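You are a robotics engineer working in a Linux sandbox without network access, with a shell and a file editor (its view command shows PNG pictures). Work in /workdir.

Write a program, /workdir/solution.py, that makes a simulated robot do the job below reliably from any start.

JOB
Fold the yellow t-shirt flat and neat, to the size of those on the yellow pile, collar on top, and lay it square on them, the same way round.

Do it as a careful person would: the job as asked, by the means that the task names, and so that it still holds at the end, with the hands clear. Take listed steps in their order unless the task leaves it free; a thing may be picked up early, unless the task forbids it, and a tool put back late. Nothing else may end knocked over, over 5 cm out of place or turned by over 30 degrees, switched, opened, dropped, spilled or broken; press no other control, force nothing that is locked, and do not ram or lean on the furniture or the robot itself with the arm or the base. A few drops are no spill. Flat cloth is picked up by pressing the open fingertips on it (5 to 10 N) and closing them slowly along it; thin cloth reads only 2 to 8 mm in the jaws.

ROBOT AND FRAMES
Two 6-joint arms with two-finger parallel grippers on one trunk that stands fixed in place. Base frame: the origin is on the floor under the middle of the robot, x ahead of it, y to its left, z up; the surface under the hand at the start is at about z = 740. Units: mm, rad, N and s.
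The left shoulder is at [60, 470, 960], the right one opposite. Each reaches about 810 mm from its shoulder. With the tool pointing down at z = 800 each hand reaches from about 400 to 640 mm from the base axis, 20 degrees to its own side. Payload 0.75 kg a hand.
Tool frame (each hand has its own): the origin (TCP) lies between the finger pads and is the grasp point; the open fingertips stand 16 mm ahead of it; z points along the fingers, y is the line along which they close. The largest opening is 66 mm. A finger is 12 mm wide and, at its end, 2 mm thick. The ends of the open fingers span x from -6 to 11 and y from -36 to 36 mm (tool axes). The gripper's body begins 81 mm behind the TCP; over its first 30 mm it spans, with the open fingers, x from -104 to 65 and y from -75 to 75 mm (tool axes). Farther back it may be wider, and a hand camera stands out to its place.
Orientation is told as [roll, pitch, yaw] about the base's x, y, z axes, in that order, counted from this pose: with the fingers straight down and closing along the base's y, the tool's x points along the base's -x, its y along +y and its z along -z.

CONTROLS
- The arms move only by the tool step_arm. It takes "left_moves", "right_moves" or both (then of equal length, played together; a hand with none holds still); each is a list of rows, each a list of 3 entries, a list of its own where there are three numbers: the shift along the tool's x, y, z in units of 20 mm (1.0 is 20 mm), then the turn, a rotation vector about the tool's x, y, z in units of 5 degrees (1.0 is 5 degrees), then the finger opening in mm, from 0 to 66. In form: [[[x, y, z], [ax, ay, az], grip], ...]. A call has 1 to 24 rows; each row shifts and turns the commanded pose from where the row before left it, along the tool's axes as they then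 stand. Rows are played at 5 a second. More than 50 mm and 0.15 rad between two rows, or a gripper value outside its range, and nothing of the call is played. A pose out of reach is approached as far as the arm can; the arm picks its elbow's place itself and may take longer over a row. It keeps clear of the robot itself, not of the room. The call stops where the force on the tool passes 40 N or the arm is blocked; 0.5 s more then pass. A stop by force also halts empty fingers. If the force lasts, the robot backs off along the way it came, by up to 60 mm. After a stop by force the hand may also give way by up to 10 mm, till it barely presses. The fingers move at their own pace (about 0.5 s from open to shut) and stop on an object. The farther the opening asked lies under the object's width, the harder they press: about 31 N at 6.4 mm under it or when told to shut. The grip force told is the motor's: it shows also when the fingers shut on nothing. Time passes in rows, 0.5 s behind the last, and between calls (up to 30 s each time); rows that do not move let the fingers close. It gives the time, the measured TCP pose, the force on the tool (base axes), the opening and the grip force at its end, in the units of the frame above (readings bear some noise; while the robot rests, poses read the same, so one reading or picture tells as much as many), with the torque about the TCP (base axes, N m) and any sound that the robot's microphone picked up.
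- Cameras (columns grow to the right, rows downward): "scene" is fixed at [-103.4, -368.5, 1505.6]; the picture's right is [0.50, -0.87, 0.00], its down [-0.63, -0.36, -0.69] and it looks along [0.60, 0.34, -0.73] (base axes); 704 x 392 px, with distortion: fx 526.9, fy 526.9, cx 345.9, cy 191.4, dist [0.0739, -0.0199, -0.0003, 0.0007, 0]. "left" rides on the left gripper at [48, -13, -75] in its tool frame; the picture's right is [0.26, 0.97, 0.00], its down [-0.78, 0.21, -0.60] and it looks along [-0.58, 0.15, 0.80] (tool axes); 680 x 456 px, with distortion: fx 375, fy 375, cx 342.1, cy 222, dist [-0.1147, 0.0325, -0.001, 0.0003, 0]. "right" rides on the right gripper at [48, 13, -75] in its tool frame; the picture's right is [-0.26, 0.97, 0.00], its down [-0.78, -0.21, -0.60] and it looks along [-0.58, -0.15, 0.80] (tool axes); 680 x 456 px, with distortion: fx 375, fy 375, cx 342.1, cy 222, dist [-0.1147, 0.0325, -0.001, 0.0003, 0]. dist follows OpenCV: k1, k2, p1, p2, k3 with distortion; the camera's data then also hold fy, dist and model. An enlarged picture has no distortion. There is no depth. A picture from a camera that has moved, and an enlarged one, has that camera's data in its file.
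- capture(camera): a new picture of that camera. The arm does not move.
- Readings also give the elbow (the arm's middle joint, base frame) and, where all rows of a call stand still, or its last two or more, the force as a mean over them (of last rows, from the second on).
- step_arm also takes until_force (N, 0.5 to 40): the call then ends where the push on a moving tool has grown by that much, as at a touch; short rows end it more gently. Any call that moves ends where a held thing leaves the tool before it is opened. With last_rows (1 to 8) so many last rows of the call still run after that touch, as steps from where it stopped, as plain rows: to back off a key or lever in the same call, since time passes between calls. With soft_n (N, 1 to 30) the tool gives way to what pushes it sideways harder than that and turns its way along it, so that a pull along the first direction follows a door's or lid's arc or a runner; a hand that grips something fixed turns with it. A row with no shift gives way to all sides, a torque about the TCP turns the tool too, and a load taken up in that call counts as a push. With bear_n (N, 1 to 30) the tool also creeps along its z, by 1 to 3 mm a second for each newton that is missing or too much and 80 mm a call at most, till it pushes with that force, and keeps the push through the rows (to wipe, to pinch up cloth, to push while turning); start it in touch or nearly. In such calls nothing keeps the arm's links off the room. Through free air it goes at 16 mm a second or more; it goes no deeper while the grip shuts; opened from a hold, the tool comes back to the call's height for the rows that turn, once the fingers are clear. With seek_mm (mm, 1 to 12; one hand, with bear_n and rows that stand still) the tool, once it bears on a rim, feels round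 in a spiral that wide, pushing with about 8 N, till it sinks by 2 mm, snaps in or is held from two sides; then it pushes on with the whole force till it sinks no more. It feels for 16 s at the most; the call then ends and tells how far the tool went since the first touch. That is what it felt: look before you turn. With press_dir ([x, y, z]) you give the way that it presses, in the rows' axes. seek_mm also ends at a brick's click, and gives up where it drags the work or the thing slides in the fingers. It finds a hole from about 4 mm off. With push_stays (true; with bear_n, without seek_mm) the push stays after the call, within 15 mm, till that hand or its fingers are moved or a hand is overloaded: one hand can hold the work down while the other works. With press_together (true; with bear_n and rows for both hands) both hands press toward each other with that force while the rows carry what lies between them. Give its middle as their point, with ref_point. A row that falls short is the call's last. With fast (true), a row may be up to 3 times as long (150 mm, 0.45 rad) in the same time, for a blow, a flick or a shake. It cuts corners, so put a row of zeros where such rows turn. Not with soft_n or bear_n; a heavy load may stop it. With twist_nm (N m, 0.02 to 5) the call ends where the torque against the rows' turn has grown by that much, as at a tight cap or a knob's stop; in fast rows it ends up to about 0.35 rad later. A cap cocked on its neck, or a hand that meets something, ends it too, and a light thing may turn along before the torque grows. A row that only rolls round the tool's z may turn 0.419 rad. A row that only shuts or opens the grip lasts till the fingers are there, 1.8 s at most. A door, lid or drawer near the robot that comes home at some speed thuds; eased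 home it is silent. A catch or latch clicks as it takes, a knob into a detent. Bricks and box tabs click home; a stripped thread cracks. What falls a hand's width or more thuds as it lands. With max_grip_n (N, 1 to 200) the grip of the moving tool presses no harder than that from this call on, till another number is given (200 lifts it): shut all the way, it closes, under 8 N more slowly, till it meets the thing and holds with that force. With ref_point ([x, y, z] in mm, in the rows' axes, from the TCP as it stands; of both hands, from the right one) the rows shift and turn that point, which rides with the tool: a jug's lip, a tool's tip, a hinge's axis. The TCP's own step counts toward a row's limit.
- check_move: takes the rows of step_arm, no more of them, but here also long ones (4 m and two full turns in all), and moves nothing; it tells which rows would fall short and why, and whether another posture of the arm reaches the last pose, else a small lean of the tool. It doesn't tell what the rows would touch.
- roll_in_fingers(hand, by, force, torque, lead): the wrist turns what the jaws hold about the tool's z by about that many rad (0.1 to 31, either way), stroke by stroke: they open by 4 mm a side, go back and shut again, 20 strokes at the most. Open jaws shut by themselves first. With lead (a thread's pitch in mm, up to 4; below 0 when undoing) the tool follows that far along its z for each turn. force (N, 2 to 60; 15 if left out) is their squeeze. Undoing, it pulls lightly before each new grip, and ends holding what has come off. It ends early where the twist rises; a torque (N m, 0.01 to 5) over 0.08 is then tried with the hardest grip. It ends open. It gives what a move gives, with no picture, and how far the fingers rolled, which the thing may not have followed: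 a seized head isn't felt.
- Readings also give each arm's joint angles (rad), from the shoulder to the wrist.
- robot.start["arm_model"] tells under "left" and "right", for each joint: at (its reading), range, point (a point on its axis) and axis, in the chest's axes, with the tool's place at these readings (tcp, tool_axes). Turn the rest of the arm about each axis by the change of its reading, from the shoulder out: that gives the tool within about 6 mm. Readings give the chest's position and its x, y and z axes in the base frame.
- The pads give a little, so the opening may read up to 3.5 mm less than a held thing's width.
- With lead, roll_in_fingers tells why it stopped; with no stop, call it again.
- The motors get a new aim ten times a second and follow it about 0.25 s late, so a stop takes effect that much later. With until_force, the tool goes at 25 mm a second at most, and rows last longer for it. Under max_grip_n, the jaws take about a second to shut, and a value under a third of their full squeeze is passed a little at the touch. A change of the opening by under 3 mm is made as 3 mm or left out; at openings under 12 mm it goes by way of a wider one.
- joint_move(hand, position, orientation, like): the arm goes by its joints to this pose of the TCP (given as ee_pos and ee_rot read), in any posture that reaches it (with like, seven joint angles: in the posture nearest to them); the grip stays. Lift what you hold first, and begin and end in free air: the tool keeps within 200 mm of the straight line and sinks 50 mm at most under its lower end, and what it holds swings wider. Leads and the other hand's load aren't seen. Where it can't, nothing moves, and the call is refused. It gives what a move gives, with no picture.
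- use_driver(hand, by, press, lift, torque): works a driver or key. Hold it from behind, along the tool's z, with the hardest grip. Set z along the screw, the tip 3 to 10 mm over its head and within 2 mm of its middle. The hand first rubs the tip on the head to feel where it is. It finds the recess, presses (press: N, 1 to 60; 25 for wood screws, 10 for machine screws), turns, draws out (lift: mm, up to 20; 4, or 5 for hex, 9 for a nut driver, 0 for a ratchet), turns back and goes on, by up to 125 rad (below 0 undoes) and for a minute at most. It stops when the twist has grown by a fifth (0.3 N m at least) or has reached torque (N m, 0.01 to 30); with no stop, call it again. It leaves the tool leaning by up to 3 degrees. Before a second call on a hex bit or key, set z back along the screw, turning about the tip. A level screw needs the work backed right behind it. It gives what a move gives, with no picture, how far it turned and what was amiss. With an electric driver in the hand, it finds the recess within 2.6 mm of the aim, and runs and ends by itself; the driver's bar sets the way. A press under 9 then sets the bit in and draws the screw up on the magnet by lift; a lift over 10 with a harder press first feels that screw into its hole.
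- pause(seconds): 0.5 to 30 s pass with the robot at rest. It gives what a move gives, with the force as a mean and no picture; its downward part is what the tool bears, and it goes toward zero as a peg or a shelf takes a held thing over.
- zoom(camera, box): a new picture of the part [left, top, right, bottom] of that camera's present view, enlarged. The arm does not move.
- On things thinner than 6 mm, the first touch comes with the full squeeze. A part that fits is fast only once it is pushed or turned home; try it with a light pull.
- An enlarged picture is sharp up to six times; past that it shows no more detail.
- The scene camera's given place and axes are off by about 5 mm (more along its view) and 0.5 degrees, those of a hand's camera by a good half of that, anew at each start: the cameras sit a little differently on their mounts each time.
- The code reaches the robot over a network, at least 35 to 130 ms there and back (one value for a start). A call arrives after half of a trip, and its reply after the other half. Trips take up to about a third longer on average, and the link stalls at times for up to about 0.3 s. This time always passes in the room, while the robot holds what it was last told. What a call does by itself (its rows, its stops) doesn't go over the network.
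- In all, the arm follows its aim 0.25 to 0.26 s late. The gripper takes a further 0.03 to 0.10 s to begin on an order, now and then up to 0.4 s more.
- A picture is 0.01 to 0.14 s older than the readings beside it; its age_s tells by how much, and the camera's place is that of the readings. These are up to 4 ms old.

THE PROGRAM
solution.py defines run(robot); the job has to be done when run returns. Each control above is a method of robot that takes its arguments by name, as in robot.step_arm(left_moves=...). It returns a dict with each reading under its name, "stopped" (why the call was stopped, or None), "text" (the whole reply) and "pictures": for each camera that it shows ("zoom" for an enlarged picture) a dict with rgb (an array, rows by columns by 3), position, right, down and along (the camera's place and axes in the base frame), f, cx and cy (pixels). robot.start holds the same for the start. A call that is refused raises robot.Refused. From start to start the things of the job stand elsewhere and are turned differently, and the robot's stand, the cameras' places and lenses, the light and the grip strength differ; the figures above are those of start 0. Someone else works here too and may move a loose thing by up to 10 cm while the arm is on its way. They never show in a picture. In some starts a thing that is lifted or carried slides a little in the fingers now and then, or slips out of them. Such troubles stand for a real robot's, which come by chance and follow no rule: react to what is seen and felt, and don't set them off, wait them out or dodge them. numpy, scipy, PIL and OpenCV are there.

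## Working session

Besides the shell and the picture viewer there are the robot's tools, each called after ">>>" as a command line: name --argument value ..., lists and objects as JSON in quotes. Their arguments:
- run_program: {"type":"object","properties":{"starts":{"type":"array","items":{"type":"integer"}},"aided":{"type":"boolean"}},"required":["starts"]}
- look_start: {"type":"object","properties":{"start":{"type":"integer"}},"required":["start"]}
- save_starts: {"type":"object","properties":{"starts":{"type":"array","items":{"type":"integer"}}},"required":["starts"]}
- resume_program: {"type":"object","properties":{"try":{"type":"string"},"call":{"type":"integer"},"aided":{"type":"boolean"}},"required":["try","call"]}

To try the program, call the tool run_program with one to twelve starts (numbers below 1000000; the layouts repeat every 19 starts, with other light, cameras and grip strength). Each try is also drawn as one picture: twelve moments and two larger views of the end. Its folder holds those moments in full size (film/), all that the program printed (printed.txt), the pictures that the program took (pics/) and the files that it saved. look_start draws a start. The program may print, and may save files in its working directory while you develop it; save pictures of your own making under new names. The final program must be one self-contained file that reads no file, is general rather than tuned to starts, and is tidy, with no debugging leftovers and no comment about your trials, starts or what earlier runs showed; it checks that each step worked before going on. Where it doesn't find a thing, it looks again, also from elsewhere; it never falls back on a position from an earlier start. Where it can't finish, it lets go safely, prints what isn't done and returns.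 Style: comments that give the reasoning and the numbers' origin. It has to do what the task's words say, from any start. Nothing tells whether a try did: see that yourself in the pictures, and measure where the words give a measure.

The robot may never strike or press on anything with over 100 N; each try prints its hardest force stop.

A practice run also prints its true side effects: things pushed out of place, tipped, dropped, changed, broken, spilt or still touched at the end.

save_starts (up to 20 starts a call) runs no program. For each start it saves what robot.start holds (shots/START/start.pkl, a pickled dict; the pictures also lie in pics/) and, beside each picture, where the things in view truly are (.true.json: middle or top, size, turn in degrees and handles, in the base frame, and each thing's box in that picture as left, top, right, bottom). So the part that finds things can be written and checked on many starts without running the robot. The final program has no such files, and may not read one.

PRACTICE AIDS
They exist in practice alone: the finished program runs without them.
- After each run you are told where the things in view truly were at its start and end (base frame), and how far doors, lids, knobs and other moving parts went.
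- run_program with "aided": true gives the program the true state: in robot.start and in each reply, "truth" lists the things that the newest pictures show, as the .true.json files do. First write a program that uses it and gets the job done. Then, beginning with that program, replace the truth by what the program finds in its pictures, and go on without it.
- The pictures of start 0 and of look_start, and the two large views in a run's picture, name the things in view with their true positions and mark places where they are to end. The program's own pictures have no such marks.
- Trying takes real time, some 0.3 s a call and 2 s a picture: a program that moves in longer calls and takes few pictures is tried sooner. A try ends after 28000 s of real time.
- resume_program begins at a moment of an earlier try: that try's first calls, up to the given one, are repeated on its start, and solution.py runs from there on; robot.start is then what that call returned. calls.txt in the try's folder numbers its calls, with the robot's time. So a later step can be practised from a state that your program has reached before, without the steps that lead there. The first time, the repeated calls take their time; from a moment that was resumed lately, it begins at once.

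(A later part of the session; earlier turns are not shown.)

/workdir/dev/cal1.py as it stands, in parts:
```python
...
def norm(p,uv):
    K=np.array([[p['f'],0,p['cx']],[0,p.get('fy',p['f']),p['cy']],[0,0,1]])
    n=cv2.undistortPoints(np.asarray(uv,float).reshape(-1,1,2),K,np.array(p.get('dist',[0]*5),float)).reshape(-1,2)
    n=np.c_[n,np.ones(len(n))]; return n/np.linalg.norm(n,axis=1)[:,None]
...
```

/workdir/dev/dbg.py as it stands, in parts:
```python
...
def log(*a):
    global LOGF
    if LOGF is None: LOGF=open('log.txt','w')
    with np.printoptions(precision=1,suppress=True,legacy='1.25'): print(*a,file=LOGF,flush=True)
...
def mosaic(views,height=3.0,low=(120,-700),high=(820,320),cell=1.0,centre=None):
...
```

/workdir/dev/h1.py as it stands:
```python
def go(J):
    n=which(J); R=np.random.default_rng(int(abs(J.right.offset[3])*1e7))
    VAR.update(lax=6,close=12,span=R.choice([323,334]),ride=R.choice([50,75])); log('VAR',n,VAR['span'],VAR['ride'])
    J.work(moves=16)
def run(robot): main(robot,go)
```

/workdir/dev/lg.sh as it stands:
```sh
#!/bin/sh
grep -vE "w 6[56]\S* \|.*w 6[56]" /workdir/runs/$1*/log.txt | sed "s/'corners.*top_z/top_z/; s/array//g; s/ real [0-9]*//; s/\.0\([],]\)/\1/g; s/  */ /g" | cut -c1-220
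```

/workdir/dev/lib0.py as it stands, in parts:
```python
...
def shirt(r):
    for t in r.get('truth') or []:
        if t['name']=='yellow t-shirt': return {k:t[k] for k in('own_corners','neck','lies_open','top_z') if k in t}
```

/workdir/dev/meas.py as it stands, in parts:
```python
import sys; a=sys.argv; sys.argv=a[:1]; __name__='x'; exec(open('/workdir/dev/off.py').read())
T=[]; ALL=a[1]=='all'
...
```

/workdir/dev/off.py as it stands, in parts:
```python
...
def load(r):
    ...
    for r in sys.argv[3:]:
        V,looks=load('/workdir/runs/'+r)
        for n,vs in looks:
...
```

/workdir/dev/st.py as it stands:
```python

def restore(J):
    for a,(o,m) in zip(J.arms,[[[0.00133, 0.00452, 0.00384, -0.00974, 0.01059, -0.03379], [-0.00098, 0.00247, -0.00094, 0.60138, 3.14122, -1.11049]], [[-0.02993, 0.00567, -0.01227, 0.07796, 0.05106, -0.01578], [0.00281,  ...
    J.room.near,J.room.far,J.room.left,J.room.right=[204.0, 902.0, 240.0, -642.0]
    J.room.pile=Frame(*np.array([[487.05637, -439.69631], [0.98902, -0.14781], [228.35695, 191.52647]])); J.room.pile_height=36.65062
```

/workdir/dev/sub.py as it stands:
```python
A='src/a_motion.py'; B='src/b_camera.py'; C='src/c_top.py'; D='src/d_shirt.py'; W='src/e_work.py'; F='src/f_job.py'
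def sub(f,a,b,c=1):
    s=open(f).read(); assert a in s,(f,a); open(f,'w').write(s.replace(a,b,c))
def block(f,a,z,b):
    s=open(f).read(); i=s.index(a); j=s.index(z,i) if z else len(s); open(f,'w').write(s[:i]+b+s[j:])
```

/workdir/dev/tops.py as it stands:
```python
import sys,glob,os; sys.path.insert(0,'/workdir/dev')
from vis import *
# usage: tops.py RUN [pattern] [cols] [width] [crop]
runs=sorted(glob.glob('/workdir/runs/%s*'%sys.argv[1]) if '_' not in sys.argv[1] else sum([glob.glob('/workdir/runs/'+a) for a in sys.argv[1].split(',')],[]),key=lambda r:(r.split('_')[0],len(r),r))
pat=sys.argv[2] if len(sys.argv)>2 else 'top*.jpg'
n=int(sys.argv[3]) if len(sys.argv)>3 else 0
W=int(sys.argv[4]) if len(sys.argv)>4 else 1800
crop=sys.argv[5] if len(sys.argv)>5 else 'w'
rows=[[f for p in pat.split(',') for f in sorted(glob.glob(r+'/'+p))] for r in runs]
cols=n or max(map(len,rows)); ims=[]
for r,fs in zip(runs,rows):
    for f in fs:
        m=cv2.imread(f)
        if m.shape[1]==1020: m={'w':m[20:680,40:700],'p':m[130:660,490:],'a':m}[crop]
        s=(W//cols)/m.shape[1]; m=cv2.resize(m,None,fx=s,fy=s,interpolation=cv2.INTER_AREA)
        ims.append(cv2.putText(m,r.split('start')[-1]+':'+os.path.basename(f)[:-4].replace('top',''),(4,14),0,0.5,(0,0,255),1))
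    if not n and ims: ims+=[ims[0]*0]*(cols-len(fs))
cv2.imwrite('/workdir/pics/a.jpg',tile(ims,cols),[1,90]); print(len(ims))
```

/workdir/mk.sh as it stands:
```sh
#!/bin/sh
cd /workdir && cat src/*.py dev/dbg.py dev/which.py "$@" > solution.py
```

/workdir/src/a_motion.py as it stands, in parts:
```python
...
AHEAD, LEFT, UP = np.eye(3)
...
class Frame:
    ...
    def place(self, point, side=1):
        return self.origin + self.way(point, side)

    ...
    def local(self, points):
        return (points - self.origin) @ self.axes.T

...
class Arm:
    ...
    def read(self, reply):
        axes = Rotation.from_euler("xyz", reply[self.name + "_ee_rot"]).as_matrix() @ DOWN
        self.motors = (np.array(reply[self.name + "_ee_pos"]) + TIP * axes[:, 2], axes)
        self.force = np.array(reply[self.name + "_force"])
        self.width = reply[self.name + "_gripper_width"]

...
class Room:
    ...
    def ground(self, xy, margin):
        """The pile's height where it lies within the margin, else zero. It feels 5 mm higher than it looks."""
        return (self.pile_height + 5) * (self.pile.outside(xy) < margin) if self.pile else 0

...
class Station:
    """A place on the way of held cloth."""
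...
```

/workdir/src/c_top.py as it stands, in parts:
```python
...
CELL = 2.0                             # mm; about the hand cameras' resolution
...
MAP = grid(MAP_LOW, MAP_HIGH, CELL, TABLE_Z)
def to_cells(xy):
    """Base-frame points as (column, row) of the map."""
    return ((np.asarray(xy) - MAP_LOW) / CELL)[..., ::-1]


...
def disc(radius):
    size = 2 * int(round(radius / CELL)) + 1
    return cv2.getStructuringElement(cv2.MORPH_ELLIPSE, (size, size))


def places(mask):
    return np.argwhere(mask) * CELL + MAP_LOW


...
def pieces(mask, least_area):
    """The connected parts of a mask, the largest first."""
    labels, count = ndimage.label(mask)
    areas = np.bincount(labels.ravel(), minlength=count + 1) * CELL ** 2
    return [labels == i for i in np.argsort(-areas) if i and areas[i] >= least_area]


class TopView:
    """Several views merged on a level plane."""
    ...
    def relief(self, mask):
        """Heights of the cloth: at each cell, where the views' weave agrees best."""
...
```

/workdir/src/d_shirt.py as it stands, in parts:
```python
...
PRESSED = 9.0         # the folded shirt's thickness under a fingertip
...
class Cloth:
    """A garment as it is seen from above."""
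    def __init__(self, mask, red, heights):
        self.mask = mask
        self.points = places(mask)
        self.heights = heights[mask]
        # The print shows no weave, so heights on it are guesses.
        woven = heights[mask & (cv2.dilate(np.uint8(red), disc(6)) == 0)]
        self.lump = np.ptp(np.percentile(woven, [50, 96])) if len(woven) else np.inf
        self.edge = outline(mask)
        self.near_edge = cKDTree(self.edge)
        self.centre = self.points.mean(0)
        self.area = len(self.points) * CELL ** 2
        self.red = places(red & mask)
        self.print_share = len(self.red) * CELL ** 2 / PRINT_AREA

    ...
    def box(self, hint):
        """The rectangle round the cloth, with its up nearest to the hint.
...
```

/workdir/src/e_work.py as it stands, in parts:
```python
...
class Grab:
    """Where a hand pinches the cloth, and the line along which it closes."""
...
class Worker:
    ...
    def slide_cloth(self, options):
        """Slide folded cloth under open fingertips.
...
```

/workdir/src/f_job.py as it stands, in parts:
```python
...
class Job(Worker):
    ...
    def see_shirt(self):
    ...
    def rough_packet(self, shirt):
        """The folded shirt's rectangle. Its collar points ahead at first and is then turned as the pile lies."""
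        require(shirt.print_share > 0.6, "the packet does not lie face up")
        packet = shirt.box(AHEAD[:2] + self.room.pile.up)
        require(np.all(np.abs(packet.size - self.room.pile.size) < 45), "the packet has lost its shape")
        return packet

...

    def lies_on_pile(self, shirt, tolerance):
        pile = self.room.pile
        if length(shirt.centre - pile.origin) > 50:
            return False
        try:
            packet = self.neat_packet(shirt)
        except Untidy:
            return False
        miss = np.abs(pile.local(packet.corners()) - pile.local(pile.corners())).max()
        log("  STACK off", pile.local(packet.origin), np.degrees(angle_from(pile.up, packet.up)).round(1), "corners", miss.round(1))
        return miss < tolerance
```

View /workdir/pics/a.jpg

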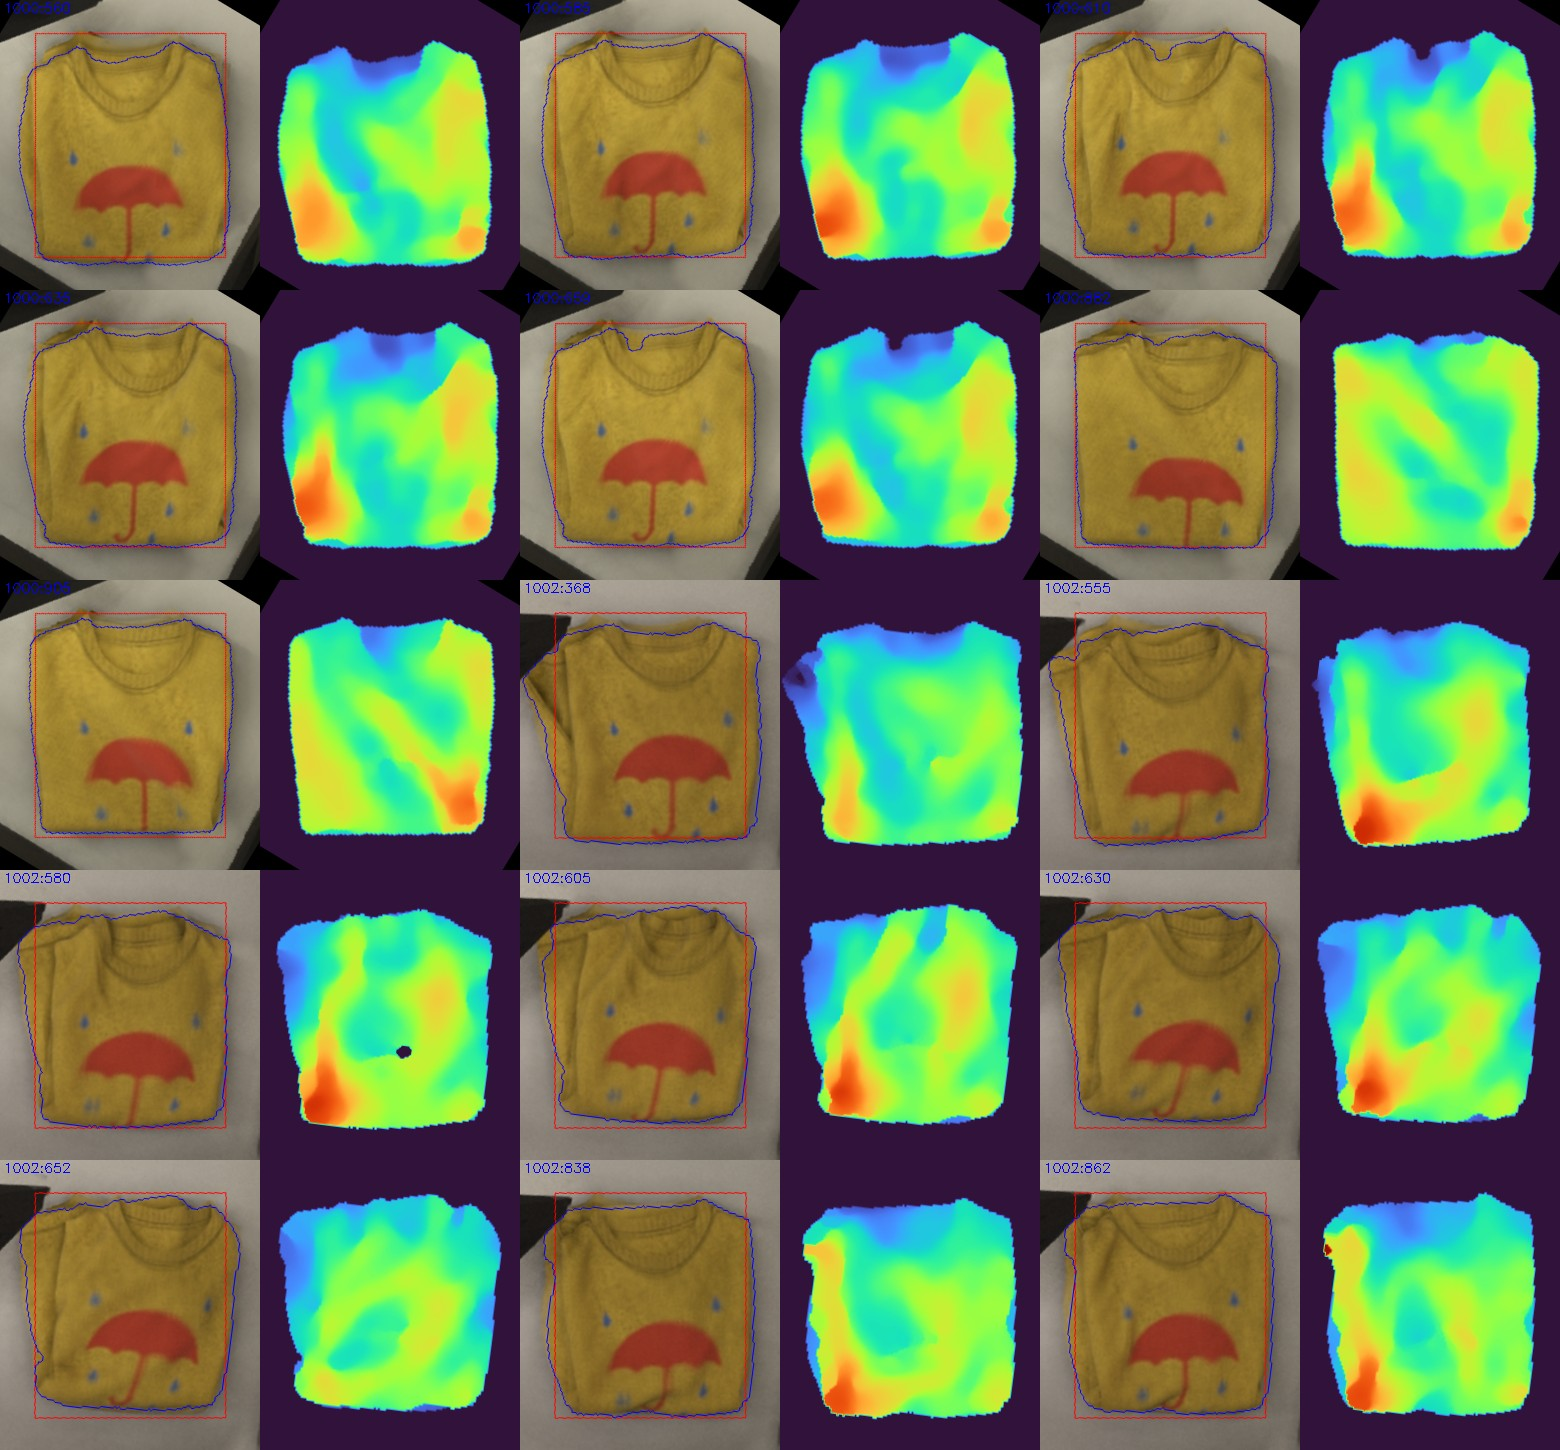

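```bash
cd /workdir && python3 dev/meas.py last 050_start
```

```text
1000 905 pile [223. 190.] size [216. 205.] off [-1. -1.] turn 0 miss 9 bulge 2 lump 9 H [26. 36.] print [-6. -8.] 
1001 315 pile [225. 189.] size [218. 202.] off [-2.  1.] turn 2 miss 10 bulge 2 lump 15 H [23. 37.] print [  7. -13.] 
1002 862 pile [226. 191.] size [221. 209.] off [1. 0.] turn 1 miss 11 bulge 6 lump 14 H [24. 36.] print [ -7. -14.] 
1003 316 pile [225. 189.] size [215. 200.] off [-4. -3.] turn 0 miss 9 bulge 8 lump 13 H [23. 35.] print [ -4. -12.] 
1004 284 pile [225. 188.] size [217. 194.] off [-2.  1.] turn 1 miss 8 bulge 5 lump 19 H [23. 41.] print [ -5. -21.] 
1005 285 pile [227. 190.] size [230. 203.] off [-6. -3.] turn 3 miss 16 bulge 3 lump 10 H [26. 35.] print [ -3. -12.] 
1006 307 pile [226. 190.] size [213. 194.] off [-3. -2.] turn 4 miss 15 bulge 8 lump 12 H [27. 39.] print [6. 1.] 
1007 360 pile [226. 188.] size [216. 207.] off [-3.  1.] turn 2 miss 14 bulge 4 lump 16 H [24. 39.] print [ -2. -30.] 
1008 266 pile [226. 189.] size [227. 188.] off [-6. -2.] turn -0 miss 7 bulge 5 lump 13 H [30. 43.] print [-4. -4.] 
1009 274 pile [226. 191.] size [212. 202.] off [-3.  5.] turn -0 miss 11 bulge 9 lump 8 H [24. 33.] print [-4. -4.] 
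1010 266 pile [225. 189.] size [221. 190.] off [-3. -4.] turn 4 miss 11 bulge 4 lump 6 H [27. 33.] print [-1. -6.] 
1011 314 pile [225. 190.] size [219. 210.] off [-1.  2.] turn 2 miss 16 bulge 11 lump 10 H [24. 35.] print [  1. -16.] 
```

View /workdir/pics/a.jpg

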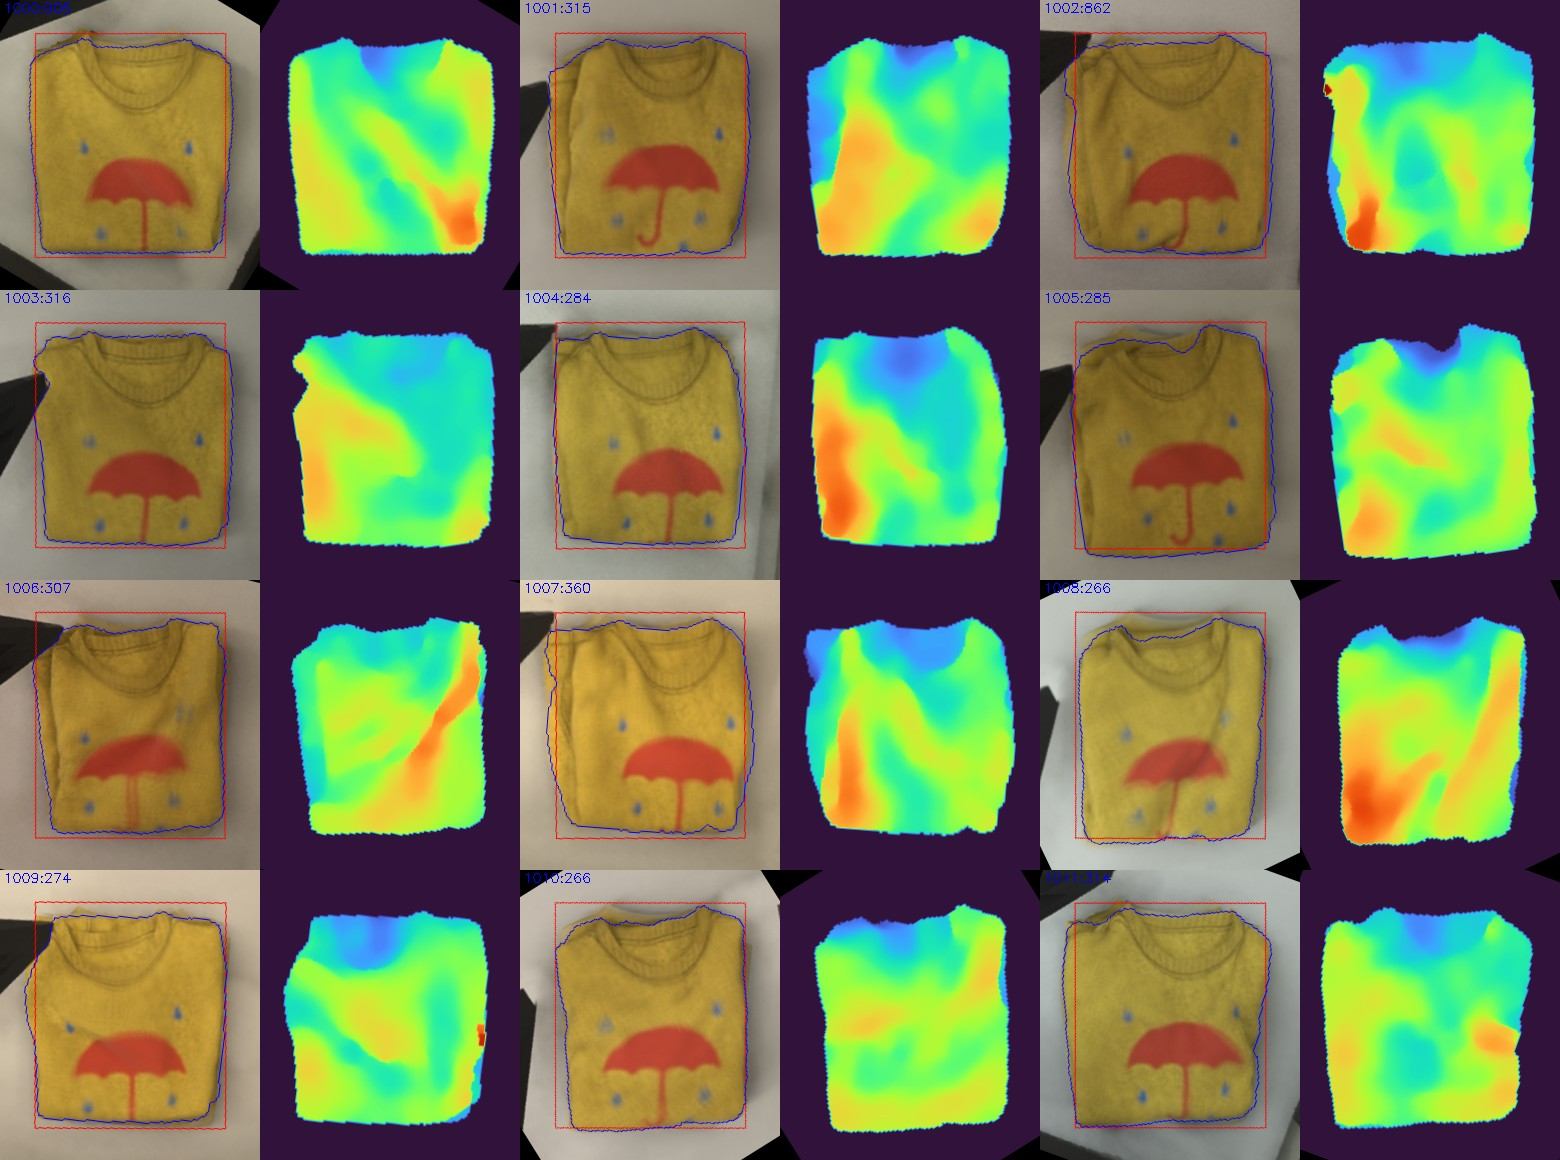

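```bash
cd /workdir && cat > dev/stages.py <<'E'
import sys; a=sys.argv; sys.argv=a[:1]; __name__='x'; exec(open('/workdir/dev/off.py').read())
R=[]
def tile(vs,C,H,b,w,h,hh,base=0):
    uv=np.stack(np.meshgrid(np.arange(h/2,-h/2,-1.0),np.arange(w/2,-w/2,-1.0),indexing='ij'),-1); xy=b.place(uv)
    im=mosaic(vs,hh,low=b.origin-260,high=b.origin+260)[...,::-1].copy(); im=cv2.remap(im,np.float32((xy-b.origin+260)[...,::-1]),None,1)
    hm=cv2.remap(np.float32((H-base)*C.mask),np.float32(to_cells(xy)),None,1); hm=cv2.applyColorMap(np.uint8(np.clip(hm/55,0,1)*255),cv2.COLORMAP_TURBO)
    t=np.hstack([im,hm]); return cv2.resize(t,(t.shape[1]*235//h,235),interpolation=cv2.INTER_AREA)
for r in sum([sorted(glob.glob('/workdir/runs/'+x+'*')) for x in a[1:]],[]):
    V,looks=load(r); S=[]
    for n,vs in looks[::-1]:
        top=TopView(vs); m=[m for m in pieces(top.cloth&(MAP[...,1]<190),25000) if places(m)[:,1].mean()>-300]
        if not m: continue
        H=top.relief(m[0]); C=Cloth(m[0],top.red,H); b=C.box(AHEAD[:2]); strip=b.size.max()>380
        S.append(tile(vs,C,H,b,230,470 if strip else 260,8 if strip else 20))
        if strip: break
    t=np.hstack([S[-1],S[-2],S[0]]); cv2.putText(t,r.split('start')[-1],(3,12),0,0.45,(255,0,0),1); R.append(t)
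cv2.imwrite('/workdir/pics/a.jpg',np.vstack(R),[1,90])
E
python3 dev/stages.py 050_start1001 050_start1004 050_start1006 050_start1007 050_start1008 050_start1010
```

```text
(no output)
```

View /workdir/pics/a.jpg

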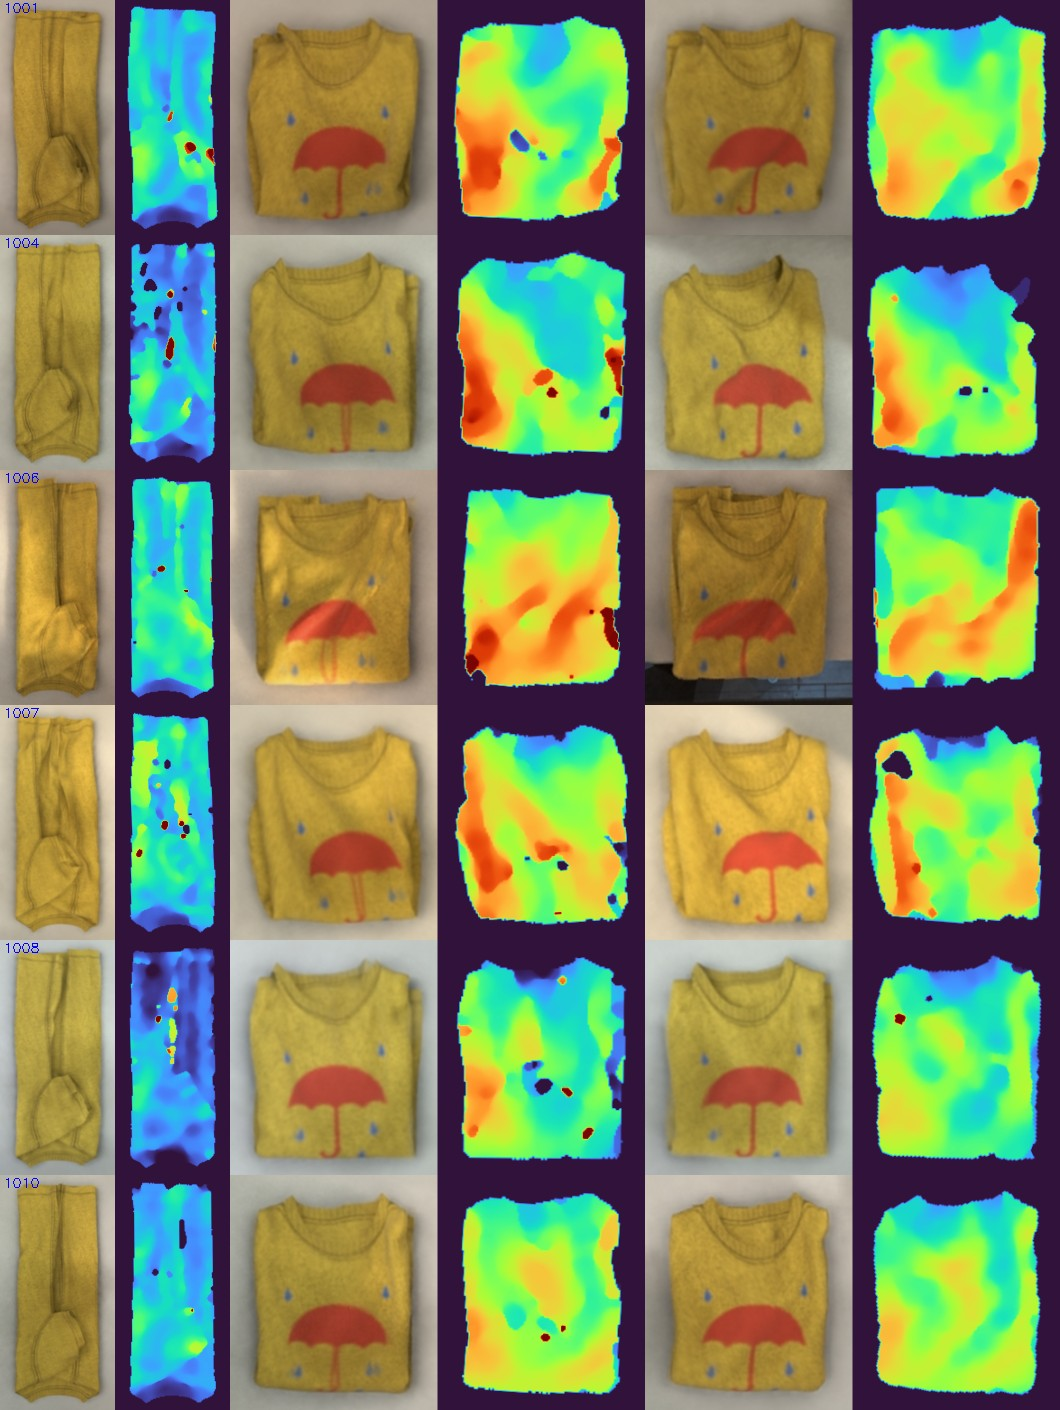

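```bash
cd /workdir && cat dev/state.py dev/which.py | head -50; cat dev/x1.py; grep -n "LOOK\|PILE" runs/049_start416/log.txt | tail -3 | cut -c1-200; grep -n "LOOK" runs/049_start599/log.txt runs/049_start550/log.txt | grep squared | cut -c1-200; tail -2 runs/049_start416/calls.txt
```

```text
import sys,pickle,numpy as np
d=pickle.load(open(f'/workdir/runs/{sys.argv[1]}/state.pkl','rb')); L=lambda x:np.round(np.array(x,float),5).tolist()
open('/workdir/dev/st.py','w').write(f'''
def restore(J):
    for a,(o,m) in zip(J.arms,{L(d['off'])}): a.offset=np.array(o); a.mount=np.array(m)
    J.room.near,J.room.far,J.room.left,J.room.right={L(d['room'])}
    J.room.pile=Frame(*np.array({L(d['pile'])})); J.room.pile_height={L(d['h'])}
''')
PILES={0: (367, -454, 3), 1: (511, -392, -27), 2: (388, -379, 6), 3: (459, -454, -33), 4: (343, -504, 20), 5: (522, -367, -13), 6: (487, -441, -28), 7: (462, -498, -19), 8: (360, -464, -26), 9: (369, -387, 11), 10: (334, -489, 5), 11: (341, -536, 9), 12: (346, -441, 31), 13: (529, -413, -11), 14: (413, -460, 6), 15: (484, -454, -9), 16: (408, -484, 4), 17: (495, -438, -9), 18: (503, -366, 12)}
def which(J): return min(PILES,key=lambda k:length(J.room.pile.origin-PILES[k][:2])+abs(np.degrees(heading(J.room.pile.up))-PILES[k][2]))
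WATCH=(above((300,120),330),tool_axes(np.radians(-62)+np.pi,-1.75))
def side_snap(W):
    p=W.robot.capture(camera='left')['pictures']['left']; FILM[1]+=1
    cv2.imwrite(f'snap{FILM[1]:02d}.jpg',np.ascontiguousarray(p['rgb'][70:340,125:555,::-1]))
def main(robot,f):
    robot=Spy(robot); J=Job(robot); robot.motion=J.motion
    try:
        if 'restore' in globals(): restore(J)
        else: J.prepare()
        log('Room',list(vars(J.room).values())[:4]); pickle.dump(dict(off=[(a.offset,a.mount) for a in J.arms],room=list(vars(J.room).values())[:4],pile=list(vars(J.room.pile).values()),h=J.room.pile_height),open('state.pkl','wb'))
        f(J)
    except Exception as e: log(traceback.format_exc()); print(repr(e)[:100])
def go(J):
    VAR.update(lax=12,close=12); FILMS['tow_onto_pile']=3
    J.work(due=5,moves=4)
187:LOOK 9 slid area 0.27 print 0.95 H [12.5 20.3 24.5 28.8 41.9] call 211 middle [ 328.1 -192.8]
194:PILE [ 487.  -439.1] -8.5 [224.7 189.8] 35.1 truth ([495.0, -438.0, 771.0], -9.0)
213:LOOK 10 towed area 0.28 print 0.90 H [17.5 25.1 30.  34.  51.3] call 244 middle [ 483.1 -436.9]
runs/049_start599/log.txt:251:LOOK 12 squared area 0.28 print 0.93 H [13.3 20.4 27.2 32.1 38.6] call 293 middle [ 329.  -487.9]
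runs/049_start550/log.txt:243:LOOK 12 squared area 0.26 print 0.88 H [15.4 23.7 28.5 32.5 40.1] call 278 middle [ 497.2 -367.5]
243 323.7 s step_arm
244 323.9 s capture
```

```bash
cd /workdir && python3 - <<'E'
exec(open('dev/sub.py').read())
sub(D,'''        woven = heights[mask & (cv2.dilate(np.uint8(red), disc(6)) == 0)]
        self.lump = np.ptp(np.percentile(woven, [50, 96])) if len(woven) else np.inf
''','''        woven = mask & (cv2.dilate(np.uint8(red), disc(6)) == 0)
        self.lump = np.ptp(np.percentile(heights[woven], [50, 96])) if woven.any() else np.inf
        self.peak = self.points[ndimage.gaussian_filter(heights * woven, 8 / CELL)[mask].argmax()]
''')
sub(F,'''    def lies_on_pile(''','''    def pat_down(self, shirt):
        """A lump is a loose arch of cloth: press it and stroke it toward the side."""
        packet = self.rough_packet(shirt)
        inner = packet.size / 2 - (45, 25)   # both fingertips stay on the packet
        point = np.clip(packet.local(shirt.peak), -inner, inner)
        grab = Grab(packet.place(point), packet.up, 45, PRESSED)
        end = packet.place(point + (0, 8 * np.sign(point[1])))
        goal = Station([(*end, self.room.ground(grab.spot, 0) + PRESSED)], care=2, pressing=True)
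        self.slide_cloth([([grab], [goal])])

    def lies_on_pile(''')
E
python3 dev/state.py 049_start416; cat > dev/x1.py <<'E'
def go(J):
    for i in range(3):
        s=J.see_shirt(); log('  peak',s.peak,s.lump); J.lies_on_pile(s,10)
        if i<2: J.pat_down(s)
E
./mk.sh dev/st.py dev/h1.py dev/x1.py
```

```text
(no output)
```

>>> resume_program --try "049_start416" --call 244 --aided true

```text
start 416: the program ran to its end; ended at 386 s after 63 calls; force stops 0; side effects: none; picture: runs/051_start416/film.png
truly, at the start (base frame, mm): yellow t-shirt middle [407.0, -105.0, 762.0], its own corners (two of the hem, then the upper outer ends) [[354.0, -121.0, 743.0], [412.0, -100.0, 742.0], [430.0, -172.0, 741.0], [382.0, 15.0, 742.0]], the middle of its top edge [458.0, -78.0, 742.0], 22% lying open; folded yellow t-shirt middle [495.0, -438.0, 771.0], turned -99.0 degrees; folded yellow t-shirt middle [492.0, -451.0, 750.0], turned -102.0 degrees
truly, at the end (base frame, mm): yellow t-shirt middle [478.0, -423.0, 795.0], its own corners (two of the hem, then the upper outer ends) [[577.0, -413.0, 791.0], [571.0, -466.0, 787.0], [525.0, -397.0, 803.0], [461.0, -438.0, 789.0]], the middle of its top edge [586.0, -422.0, 790.0], 25% lying open; folded yellow t-shirt middle [502.0, -447.0, 771.0], turned -99.0 degrees; folded yellow t-shirt middle [493.0, -453.0, 750.0], turned -102.0 degrees
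truly, parts that move: fourth bench drawer slides from 0 (shut) to 360 (open) mm: 0 at the start, 0 to 0 on the way, 0 at the end
```

```bash
cd /workdir; grep -v "^TRUTH" runs/051*/log.txt | cut -c1-200 | sed 's/| l at.*| r/| r/' | tail -52; python3 dev/tops.py 051 'top*' 3 520
```

```text
  #1 rows 8 t 326.1 real 3 | r at [ 493 -170 1144] err [0 0 1] F [-7 -8 -7] w 66.1
  #4 rows 4 t 327.9 real 9 | r at [ 413 -219 1151] err [ 3  3 -6] F [6 8 6] w 66.1
  #8 rows 8 t 331.1 real 18 | r at [ 561 -372 1083] err [0 0 2] F [-8 -4 -3] w 66.1
  #10 rows 4 t 332.7 real 22 | r at [ 562 -489 1069] err [ 3 -1 -8] F [11  1  3] w 66.1
  #12 rows 5 t 334.5 real 26 | r at [ 463 -489 1075] err [ 3 -1 -4] F [6 0 3] w 66.1
  #14 rows 5 t 336.3 real 29 | r at [ 458 -372 1085] err [-1  0  1] F [-4 -4 -2] w 66.1
LOOK 1 start area 0.28 print 0.92 H [17.1 24.5 29.3 33.6 50.8] call 15 middle [ 482.7 -436.9]
  pile truth ([501.0, -448.0, 771.0], -9.0)
  peak [ 430. -364.] 26.448863983154297
  RECT the packet [ 484.4 -438.4] -7.0 [225.6 189.3] bulges [1.6 4.2 2.3] fill 0.9 lump 26.4 print [-148.7  -11.7]
  plan cost 0.00 cpu 0.0 [('r', 'off', 0.0, 'z0', array([-0., -0.]), 'z1', array([-0., -0.]))] to [[431, -356, 50]]
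MOVE [('r', array([ 430., -364.]), -7.0)]
  #16 rows 7 t 340.2 real 36 | r at [ 434 -368  875] err [ 4 -4  5] F [1 1 2] w 45.1
  #17 rows 2 t 341.2 real 40 | r at [ 435 -366  821] err [ 5 -2  6] F [1 0 3] w 45.1
  #19 rows 3 t 342.8 real 57 | r at [ 430 -363  791] err [5 0 8] F [ 0 -1  8] w 45.1
  #20 rows 1 t 343.6 real 67 | r at [ 430 -362  789] err [5 0 9] F [-3  0 10] w 44.8
  #21 rows 1 t 344.5 real 78 | r at [ 433 -360  788] err [ 2 -4  8] F [-10  -4  14] w 44.8
  #22 rows 1 t 345.3 real 86 | r at [ 433 -360  788] err [ 4 -8  8] F [-9 -6 14] w 44.8
  #23 rows 1 t 346.1 real 94 | r at [ 433 -359  788] err [  7 -11   8] F [-5 -6 12] w 44.8
  #24 rows 4 t 347.6 real 108 | r at [ 426 -352  866] err [-1 -3 -5] F [ 2  0 -4] w 45.1
  #25 rows 8 t 349.8 real 111 | r at [ 493 -168 1144] err [0 1 1] F [-7 -8 -7] w 66.1
  #28 rows 4 t 351.6 real 115 | r at [ 415 -220 1151] err [ 5  2 -6] F [7 8 5] w 66.1
  #32 rows 8 t 354.6 real 121 | r at [ 559 -372 1083] err [-1 -1  1] F [-8 -4 -3] w 66.1
  #34 rows 4 t 356.2 real 124 | r at [ 564 -487 1068] err [ 5  0 -9] F [8 1 1] w 66.1
  #36 rows 5 t 358.0 real 127 | r at [ 461 -488 1077] err [ 2 -1 -2] F [7 0 2] w 66.1
  #38 rows 5 t 359.8 real 130 | r at [ 458 -373 1084] err [ 0 -2  1] F [-3 -3 -3] w 66.1
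LOOK 2 start area 0.28 print 0.98 H [15.6 23.6 28.4 32.  35.1] call 39 middle [ 482.1 -435.1]
  pile truth ([502.0, -448.0, 771.0], -9.0)
  peak [ 424. -358.] 7.541145324707031
  RECT the packet [ 483.  -435.6] -8.0 [224.  188.1] bulges [1.5 2.2 1.8] fill 0.92 lump 7.5 print [-149.9   -4.6]
  STACK off [-3.6  4.3] 0.7 corners 7.4
  plan cost 0.00 cpu 0.0 [('r', 'off', 0.0, 'z0', array([0., 0.]), 'z1', array([ 0., -0.]))] to [[427, -350, 50]]
MOVE [('r', array([ 425.9, -358.3]), -8.0)]
  #40 rows 13 t 364.7 real 138 | r at [ 431 -358  874] err [5 0 5] F [0 0 3] w 45.1
  #41 rows 2 t 365.8 real 141 | r at [ 430 -359  821] err [ 4 -1  7] F [0 0 3] w 45.1
  #43 rows 3 t 367.4 real 150 | r at [ 427 -357  791] err [6 0 8] F [-1 -1  6] w 44.8
  #44 rows 1 t 368.2 real 158 | r at [ 428 -357  789] err [6 0 9] F [-1  0  8] w 44.8
  #45 rows 1 t 369.0 real 169 | r at [ 431 -354  788] err [ 4 -4  8] F [-9 -4 11] w 44.4
  #46 rows 1 t 369.9 real 180 | r at [ 431 -353  788] err [ 8 -7  8] F [ 0 -3 11] w 44.8
  #47 rows 1 t 370.7 real 191 | r at [ 430 -353  788] err [ 11 -10   7] F [ 4 -2 11] w 44.8
  #48 rows 4 t 372.1 real 205 | r at [ 419 -347  864] err [ 0 -3 -7] F [ 0  0 -4] w 45.1
  #49 rows 14 t 375.7 real 209 | r at [ 494 -166 1145] err [1 3 2] F [-7 -9 -7] w 66.1
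  #52 rows 4 t 377.4 real 214 | r at [ 414 -219 1152] err [ 4  3 -5] F [6 6 5] w 66.1
  #56 rows 8 t 380.5 real 222 | r at [ 560 -372 1082] err [ 2 -1  1] F [-8 -4 -3] w 66.1
  #58 rows 4 t 382.0 real 225 | r at [ 562 -489 1069] err [ 5 -2 -8] F [11  2  4] w 66.1
  #60 rows 5 t 383.8 real 228 | r at [ 459 -488 1076] err [ 2 -1 -3] F [6 0 2] w 66.1
  #62 rows 5 t 385.6 real 231 | r at [ 457 -373 1085] err [-1 -3  2] F [-4 -4 -2] w 66.1
LOOK 3 start area 0.29 print 1.01 H [15.3 23.3 27.6 30.8 34.7] call 63 middle [ 481.5 -433.1]
  pile truth ([502.0, -447.0, 771.0], -9.0)
  peak [ 420. -354.] 8.192413330078125
  RECT the packet [ 482.5 -432.7] -7.0 [222.9 193.5] bulges [3.3 2.1 2.1] fill 0.91 lump 8.2 print [-151.5   -0.7]
  STACK off [-4.6  7.1] 1.2 corners 10.6
3
```

```bash
cd /workdir && python3 dev/pk.py 051 start 260 3; cat dev/pk.py | head -20
```

```text
import sys,glob,re,os; sys.path.insert(0,'/workdir/dev')
from vis import *
# pk.py 'runglob,...' tag cell cols : crops with their height maps
ims=[]; cell=int(sys.argv[3]); n=int(sys.argv[4]); mm=int(sys.argv[5]) if len(sys.argv)>5 else 290
for r in sum([sorted(glob.glob('/workdir/runs/%s*'%a),key=lambda r:(len(r),r)) for a in sys.argv[1].split(',')],[]):
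    t=open(r+'/log.txt').read(); ms=list(re.finditer(r'LOOK (\d+) (%s) area.*middle \[ *(\S+) +([-\d.]+)'%sys.argv[2].replace('last',r'\w+'),t))
    for m in ms[-1:] if sys.argv[2]=='last' else ms:
        k=int(m[1]); c=(319-float(m[4]),819-float(m[3]))
        for f in (glob.glob(f'{r}/top{k:02d}*')[0],f'{r}/rel{k:02d}.jpg'):
            ims.append(cv2.putText(cv2.resize(cv2.getRectSubPix(cv2.imread(f),(mm,mm),c),(cell,cell),interpolation=cv2.INTER_AREA),os.path.basename(r).replace('_start',':')+':%d'%k,(3,13),0,0.45,(0,0,255),1))
cv2.imwrite('/workdir/pics/a.jpg',tile(ims+[ims[0]*0]*(-len(ims)%n),n),[1,90])
```

View /workdir/pics/a.jpg

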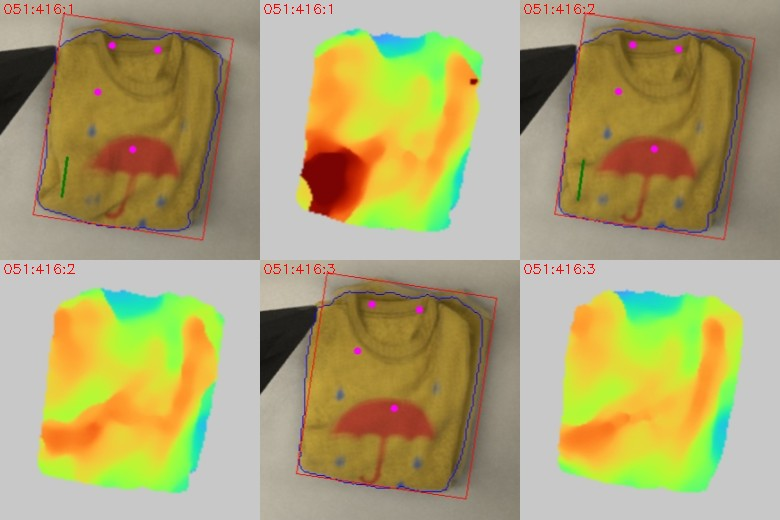

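```bash
cd /workdir && python3 - <<'E'
import pickle,glob,numpy as np
for r in sorted(glob.glob('runs/049*'))[:3]:
    v=pickle.load(open(r+'/views01.pkl','rb'))[1]; print(v['arm'],v['on_tool'][0].round(1),v['on_tool'][1].round(3).ravel())
print(pickle.load(open(glob.glob('runs/048_start*')[0]+'/state.pkl','rb'))['room'])
for r in glob.glob('runs/04[3-9]*/state.pkl'):
    n=int(r.split('start')[1].split('/')[0])
    if n%19==14: print(r,pickle.load(open(r,'rb'))['room'])
E
grep -n "" runs/050_start1002/calls.txt | sed -n '555,580p' | tr '\n' ';'; ls runs/050_start1002/pics | grep png | grep "^5[789]" | tr '\n' ' '
```

```text
right [ 47.9  12.2 -90.4] [-0.256 -0.775 -0.578  0.967 -0.206 -0.152 -0.001 -0.597  0.802]
right [ 48.6  12.8 -90.1] [-0.255 -0.777 -0.576  0.967 -0.204 -0.152  0.    -0.596  0.803]
right [ 48.   12.  -90.4] [-0.257 -0.775 -0.578  0.966 -0.206 -0.153 -0.    -0.598  0.802]
[np.float64(210.0), np.float64(908.0), np.float64(240.0), np.float64(-638.8)]
runs/048_start242/state.pkl [np.float64(212.0), np.float64(908.0), np.float64(242.0), np.float64(-636.0)]
555:555 751.6 s capture;556:556 753.1 s step_arm;557:557 753.2 s capture;558:558 755.0 s step_arm;559:559 755.2 s capture;560:560 759.7 s step_arm;561:561 760.7 s step_arm;562:562 760.7 s capture;563:563 762.1 s step_arm;564:564 762.9 s step_arm;565:565 763.6 s step_arm;566:566 764.4 s step_arm;567:567 765.2 s step_arm;568:568 766.0 s step_arm;569:569 767.3 s step_arm;570:570 771.1 s step_arm;571:571 771.2 s capture;572:572 771.3 s capture;573:573 772.6 s step_arm;574:574 772.7 s capture;575:575 772.8 s capture;576:576 773.0 s capture;577:577 775.4 s step_arm;578:578 775.5 s capture;579:579 777.1 s step_arm;580:580 777.1 s capture;575_left.png 576_right.png 578_left.png 579_right.png 580_scene.png 582_right.png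 584_right.png 586_right.png 588_right.png 591_scene.png 
```

```bash
cd /workdir && grep -B4 "passed its limit" runs/04[6-9]*/log.txt | grep -v INTERR | cut -c6-215 | sed 's/real [0-9]* //; s/log.txt//' | head -40; python3 - <<'E'
import glob,re,numpy as np,collections
D=collections.defaultdict(list)
for r in glob.glob('/workdir/runs/04[89]*/log.txt'):
    segs=open(r).read().split('LOOK ')[1:]
    for s,nx in zip(segs,segs[1:]):
        tag=nx.split()[1]; L=[l for l in s.split('\n') if l.startswith('  #')]
        P=[re.findall(r'\| (\w) at \[(.*?)\] err \[(.*?)\] F \[(.*?)\] w (\S+)',l) for l in L]
        for a,b in zip(P,P[1:]):
            for x,y in zip(a,b):
                if float(x[4])>25 and float(y[4])<15: D[tag,x[0]].append((float(x[3].split()[2]),float(y[3].split()[2]),np.linalg.norm(np.float64(y[3].split())),float(y[1].split()[2])-float(x[1].split()[2]),float(x[1].split()[0])))
for k,v in sorted(D.items()):
    v=np.array(v); print(k,len(v),'before',np.percentile(v[:,0],[10,50,100]).round(),'after',np.percentile(v[:,1],[10,50,100]).round(),'norm max',v[:,2].max().round(),'dz',np.median(v[:,3]),'x',np.median(v[:,4]))
E
```

```text
047_start11/-  #113 rows 3 t 146.3 | l at [245 106 740] err [ 3 -5  8] F [ 0 -2  6] w 33.8 | r at [ 251 -225  740] err [4 1 5] F [1 1 4] w 33.8
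047_start11/-  #114 rows 1 t 147.1 | l at [245 106 740] err [ 3 -6 10] F [-1  0 10] w 34.2 | r at [ 250 -226  739] err [4 1 7] F [-1 -3 14] w 33.8
047_start11/-  #115 rows 8 t 148.2 | l at [247 107 740] err [ 5 -4  8] F [-1  1  3] w 15.6 | r at [ 250 -226  739] err [4 1 5] F [-2 -2 -1] w 13.7
047_start11/-     > stops so far: 1, the hardest at 40 N
047_start11/:     > stopped in row 3 (right hand): the force on the tool passed its limit at 40 N (the readings are from after the stop); the commanded pose is now the measured one
047_start11/-  #116 rows 7 t 150.2 | l at [249 108 845] err [ -3   3 -10] F [-1  0 -5] w 30.4 | r at [ 252 -227  846] err [-3 -4 -8] F [ 1  0 -4] w 30.4
047_start11/-     > stops so far: 1, the hardest at 40 N

048_start20/-  #113 rows 3 t 147.3 | l at [243 167 739] err [ 2 -4  5] F [0 0 2] w 34.0 | r at [ 253 -164  741] err [5 2 4] F [1 1 2] w 33.8
048_start20/-  #114 rows 1 t 148.1 | l at [243 167 738] err [ 2 -4  7] F [ 0  1 12] w 34.2 | r at [ 253 -164  740] err [5 2 5] F [0 0 7] w 33.7
048_start20/-  #115 rows 8 t 149.6 | l at [246 174 738] err [6 3 5] F [0 0 3] w 3.9 | r at [ 250 -162  739] err [2 4 3] F [0 2 5] w 4.8
048_start20/-     > stops so far: 1, the hardest at 40 N
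048_start20/:     > stopped in row 5 (left hand): the force on the tool passed its limit at 40 N (the readings are from after the stop); the commanded pose is now the measured one
048_start20/-  #116 rows 7 t 151.6 | l at [249 176 845] err [-3  5 -8] F [ 0  1 -4] w 29.9 | r at [ 252 -163  844] err [ -3  -4 -10] F [ 0  0 -4] w 29.8
048_start20/-     > stops so far: 1, the hardest at 40 N
('drag', 'r') 36 before [ 7.  9. 13.] after [ 6.  7. 11.] norm max 13.0 dz 0.0 x 530.5
('dragX', 'r') 1 before [8. 8. 8.] after [8. 8. 8.] norm max 8.0 dz -1.0 x 609.0
('ends', 'l') 40 before [ 8. 10. 15.] after [ 5.  9. 17.] norm max 21.0 dz 0.0 x 308.0
('ends', 'r') 40 before [ 8.  9. 17.] after [ 5.  8. 14.] norm max 15.0 dz 0.0 x 628.5
('endsX', 'l') 1 before [9. 9. 9.] after [10. 10. 10.] norm max 10.0 dz 0.0 x 297.0
('endsX', 'r') 1 before [8. 8. 8.] after [5. 5. 5.] norm max 10.0 dz -1.0 x 631.0
('first', 'l') 28 before [ 8.  9. 13.] after [ 6.  8. 11.] norm max 16.0 dz 0.0 x 563.0
('first', 'r') 28 before [ 9. 10. 17.] after [ 7.  9. 11.] norm max 13.0 dz 0.0 x 480.0
('half', 'l') 21 before [ 9. 11. 16.] after [ 6.  7. 10.] norm max 10.0 dz 0.0 x 279.0
('half', 'r') 21 before [ 8. 10. 15.] after [ 4.  7. 11.] norm max 12.0 dz 0.0 x 277.0
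('side', 'l') 50 before [ 8. 10. 18.] after [ 7.  9. 20.] norm max 24.0 dz 0.0 x 440.0
('side', 'r') 50 before [ 8. 11. 18.] after [ 6.  9. 16.] norm max 16.0 dz 0.0 x 338.0
('sideX', 'l') 1 before [12. 12. 12.] after [3. 3. 3.] norm max 3.0 dz 0.0 x 243.0
('sideX', 'r') 1 before [7. 7. 7.] after [5. 5. 5.] norm max 5.0 dz -1.0 x 253.0
('strip', 'l') 22 before [ 8.  9. 14.] after [ 5.  7. 10.] norm max 15.0 dz 0.0 x 562.5
('strip', 'r') 22 before [ 8. 10. 17.] after [ 7. 10. 14.] norm max 14.0 dz 0.0 x 478.0
('towed', 'r') 21 before [ 7. 10. 12.] after [ 7.  8. 12.] norm max 15.0 dz 0.0 x 457.0
('towedX', 'r') 3 before [8. 8. 9.] after [ 5.  7. 10.] norm max 10.0 dz 0.0 x 483.0
```

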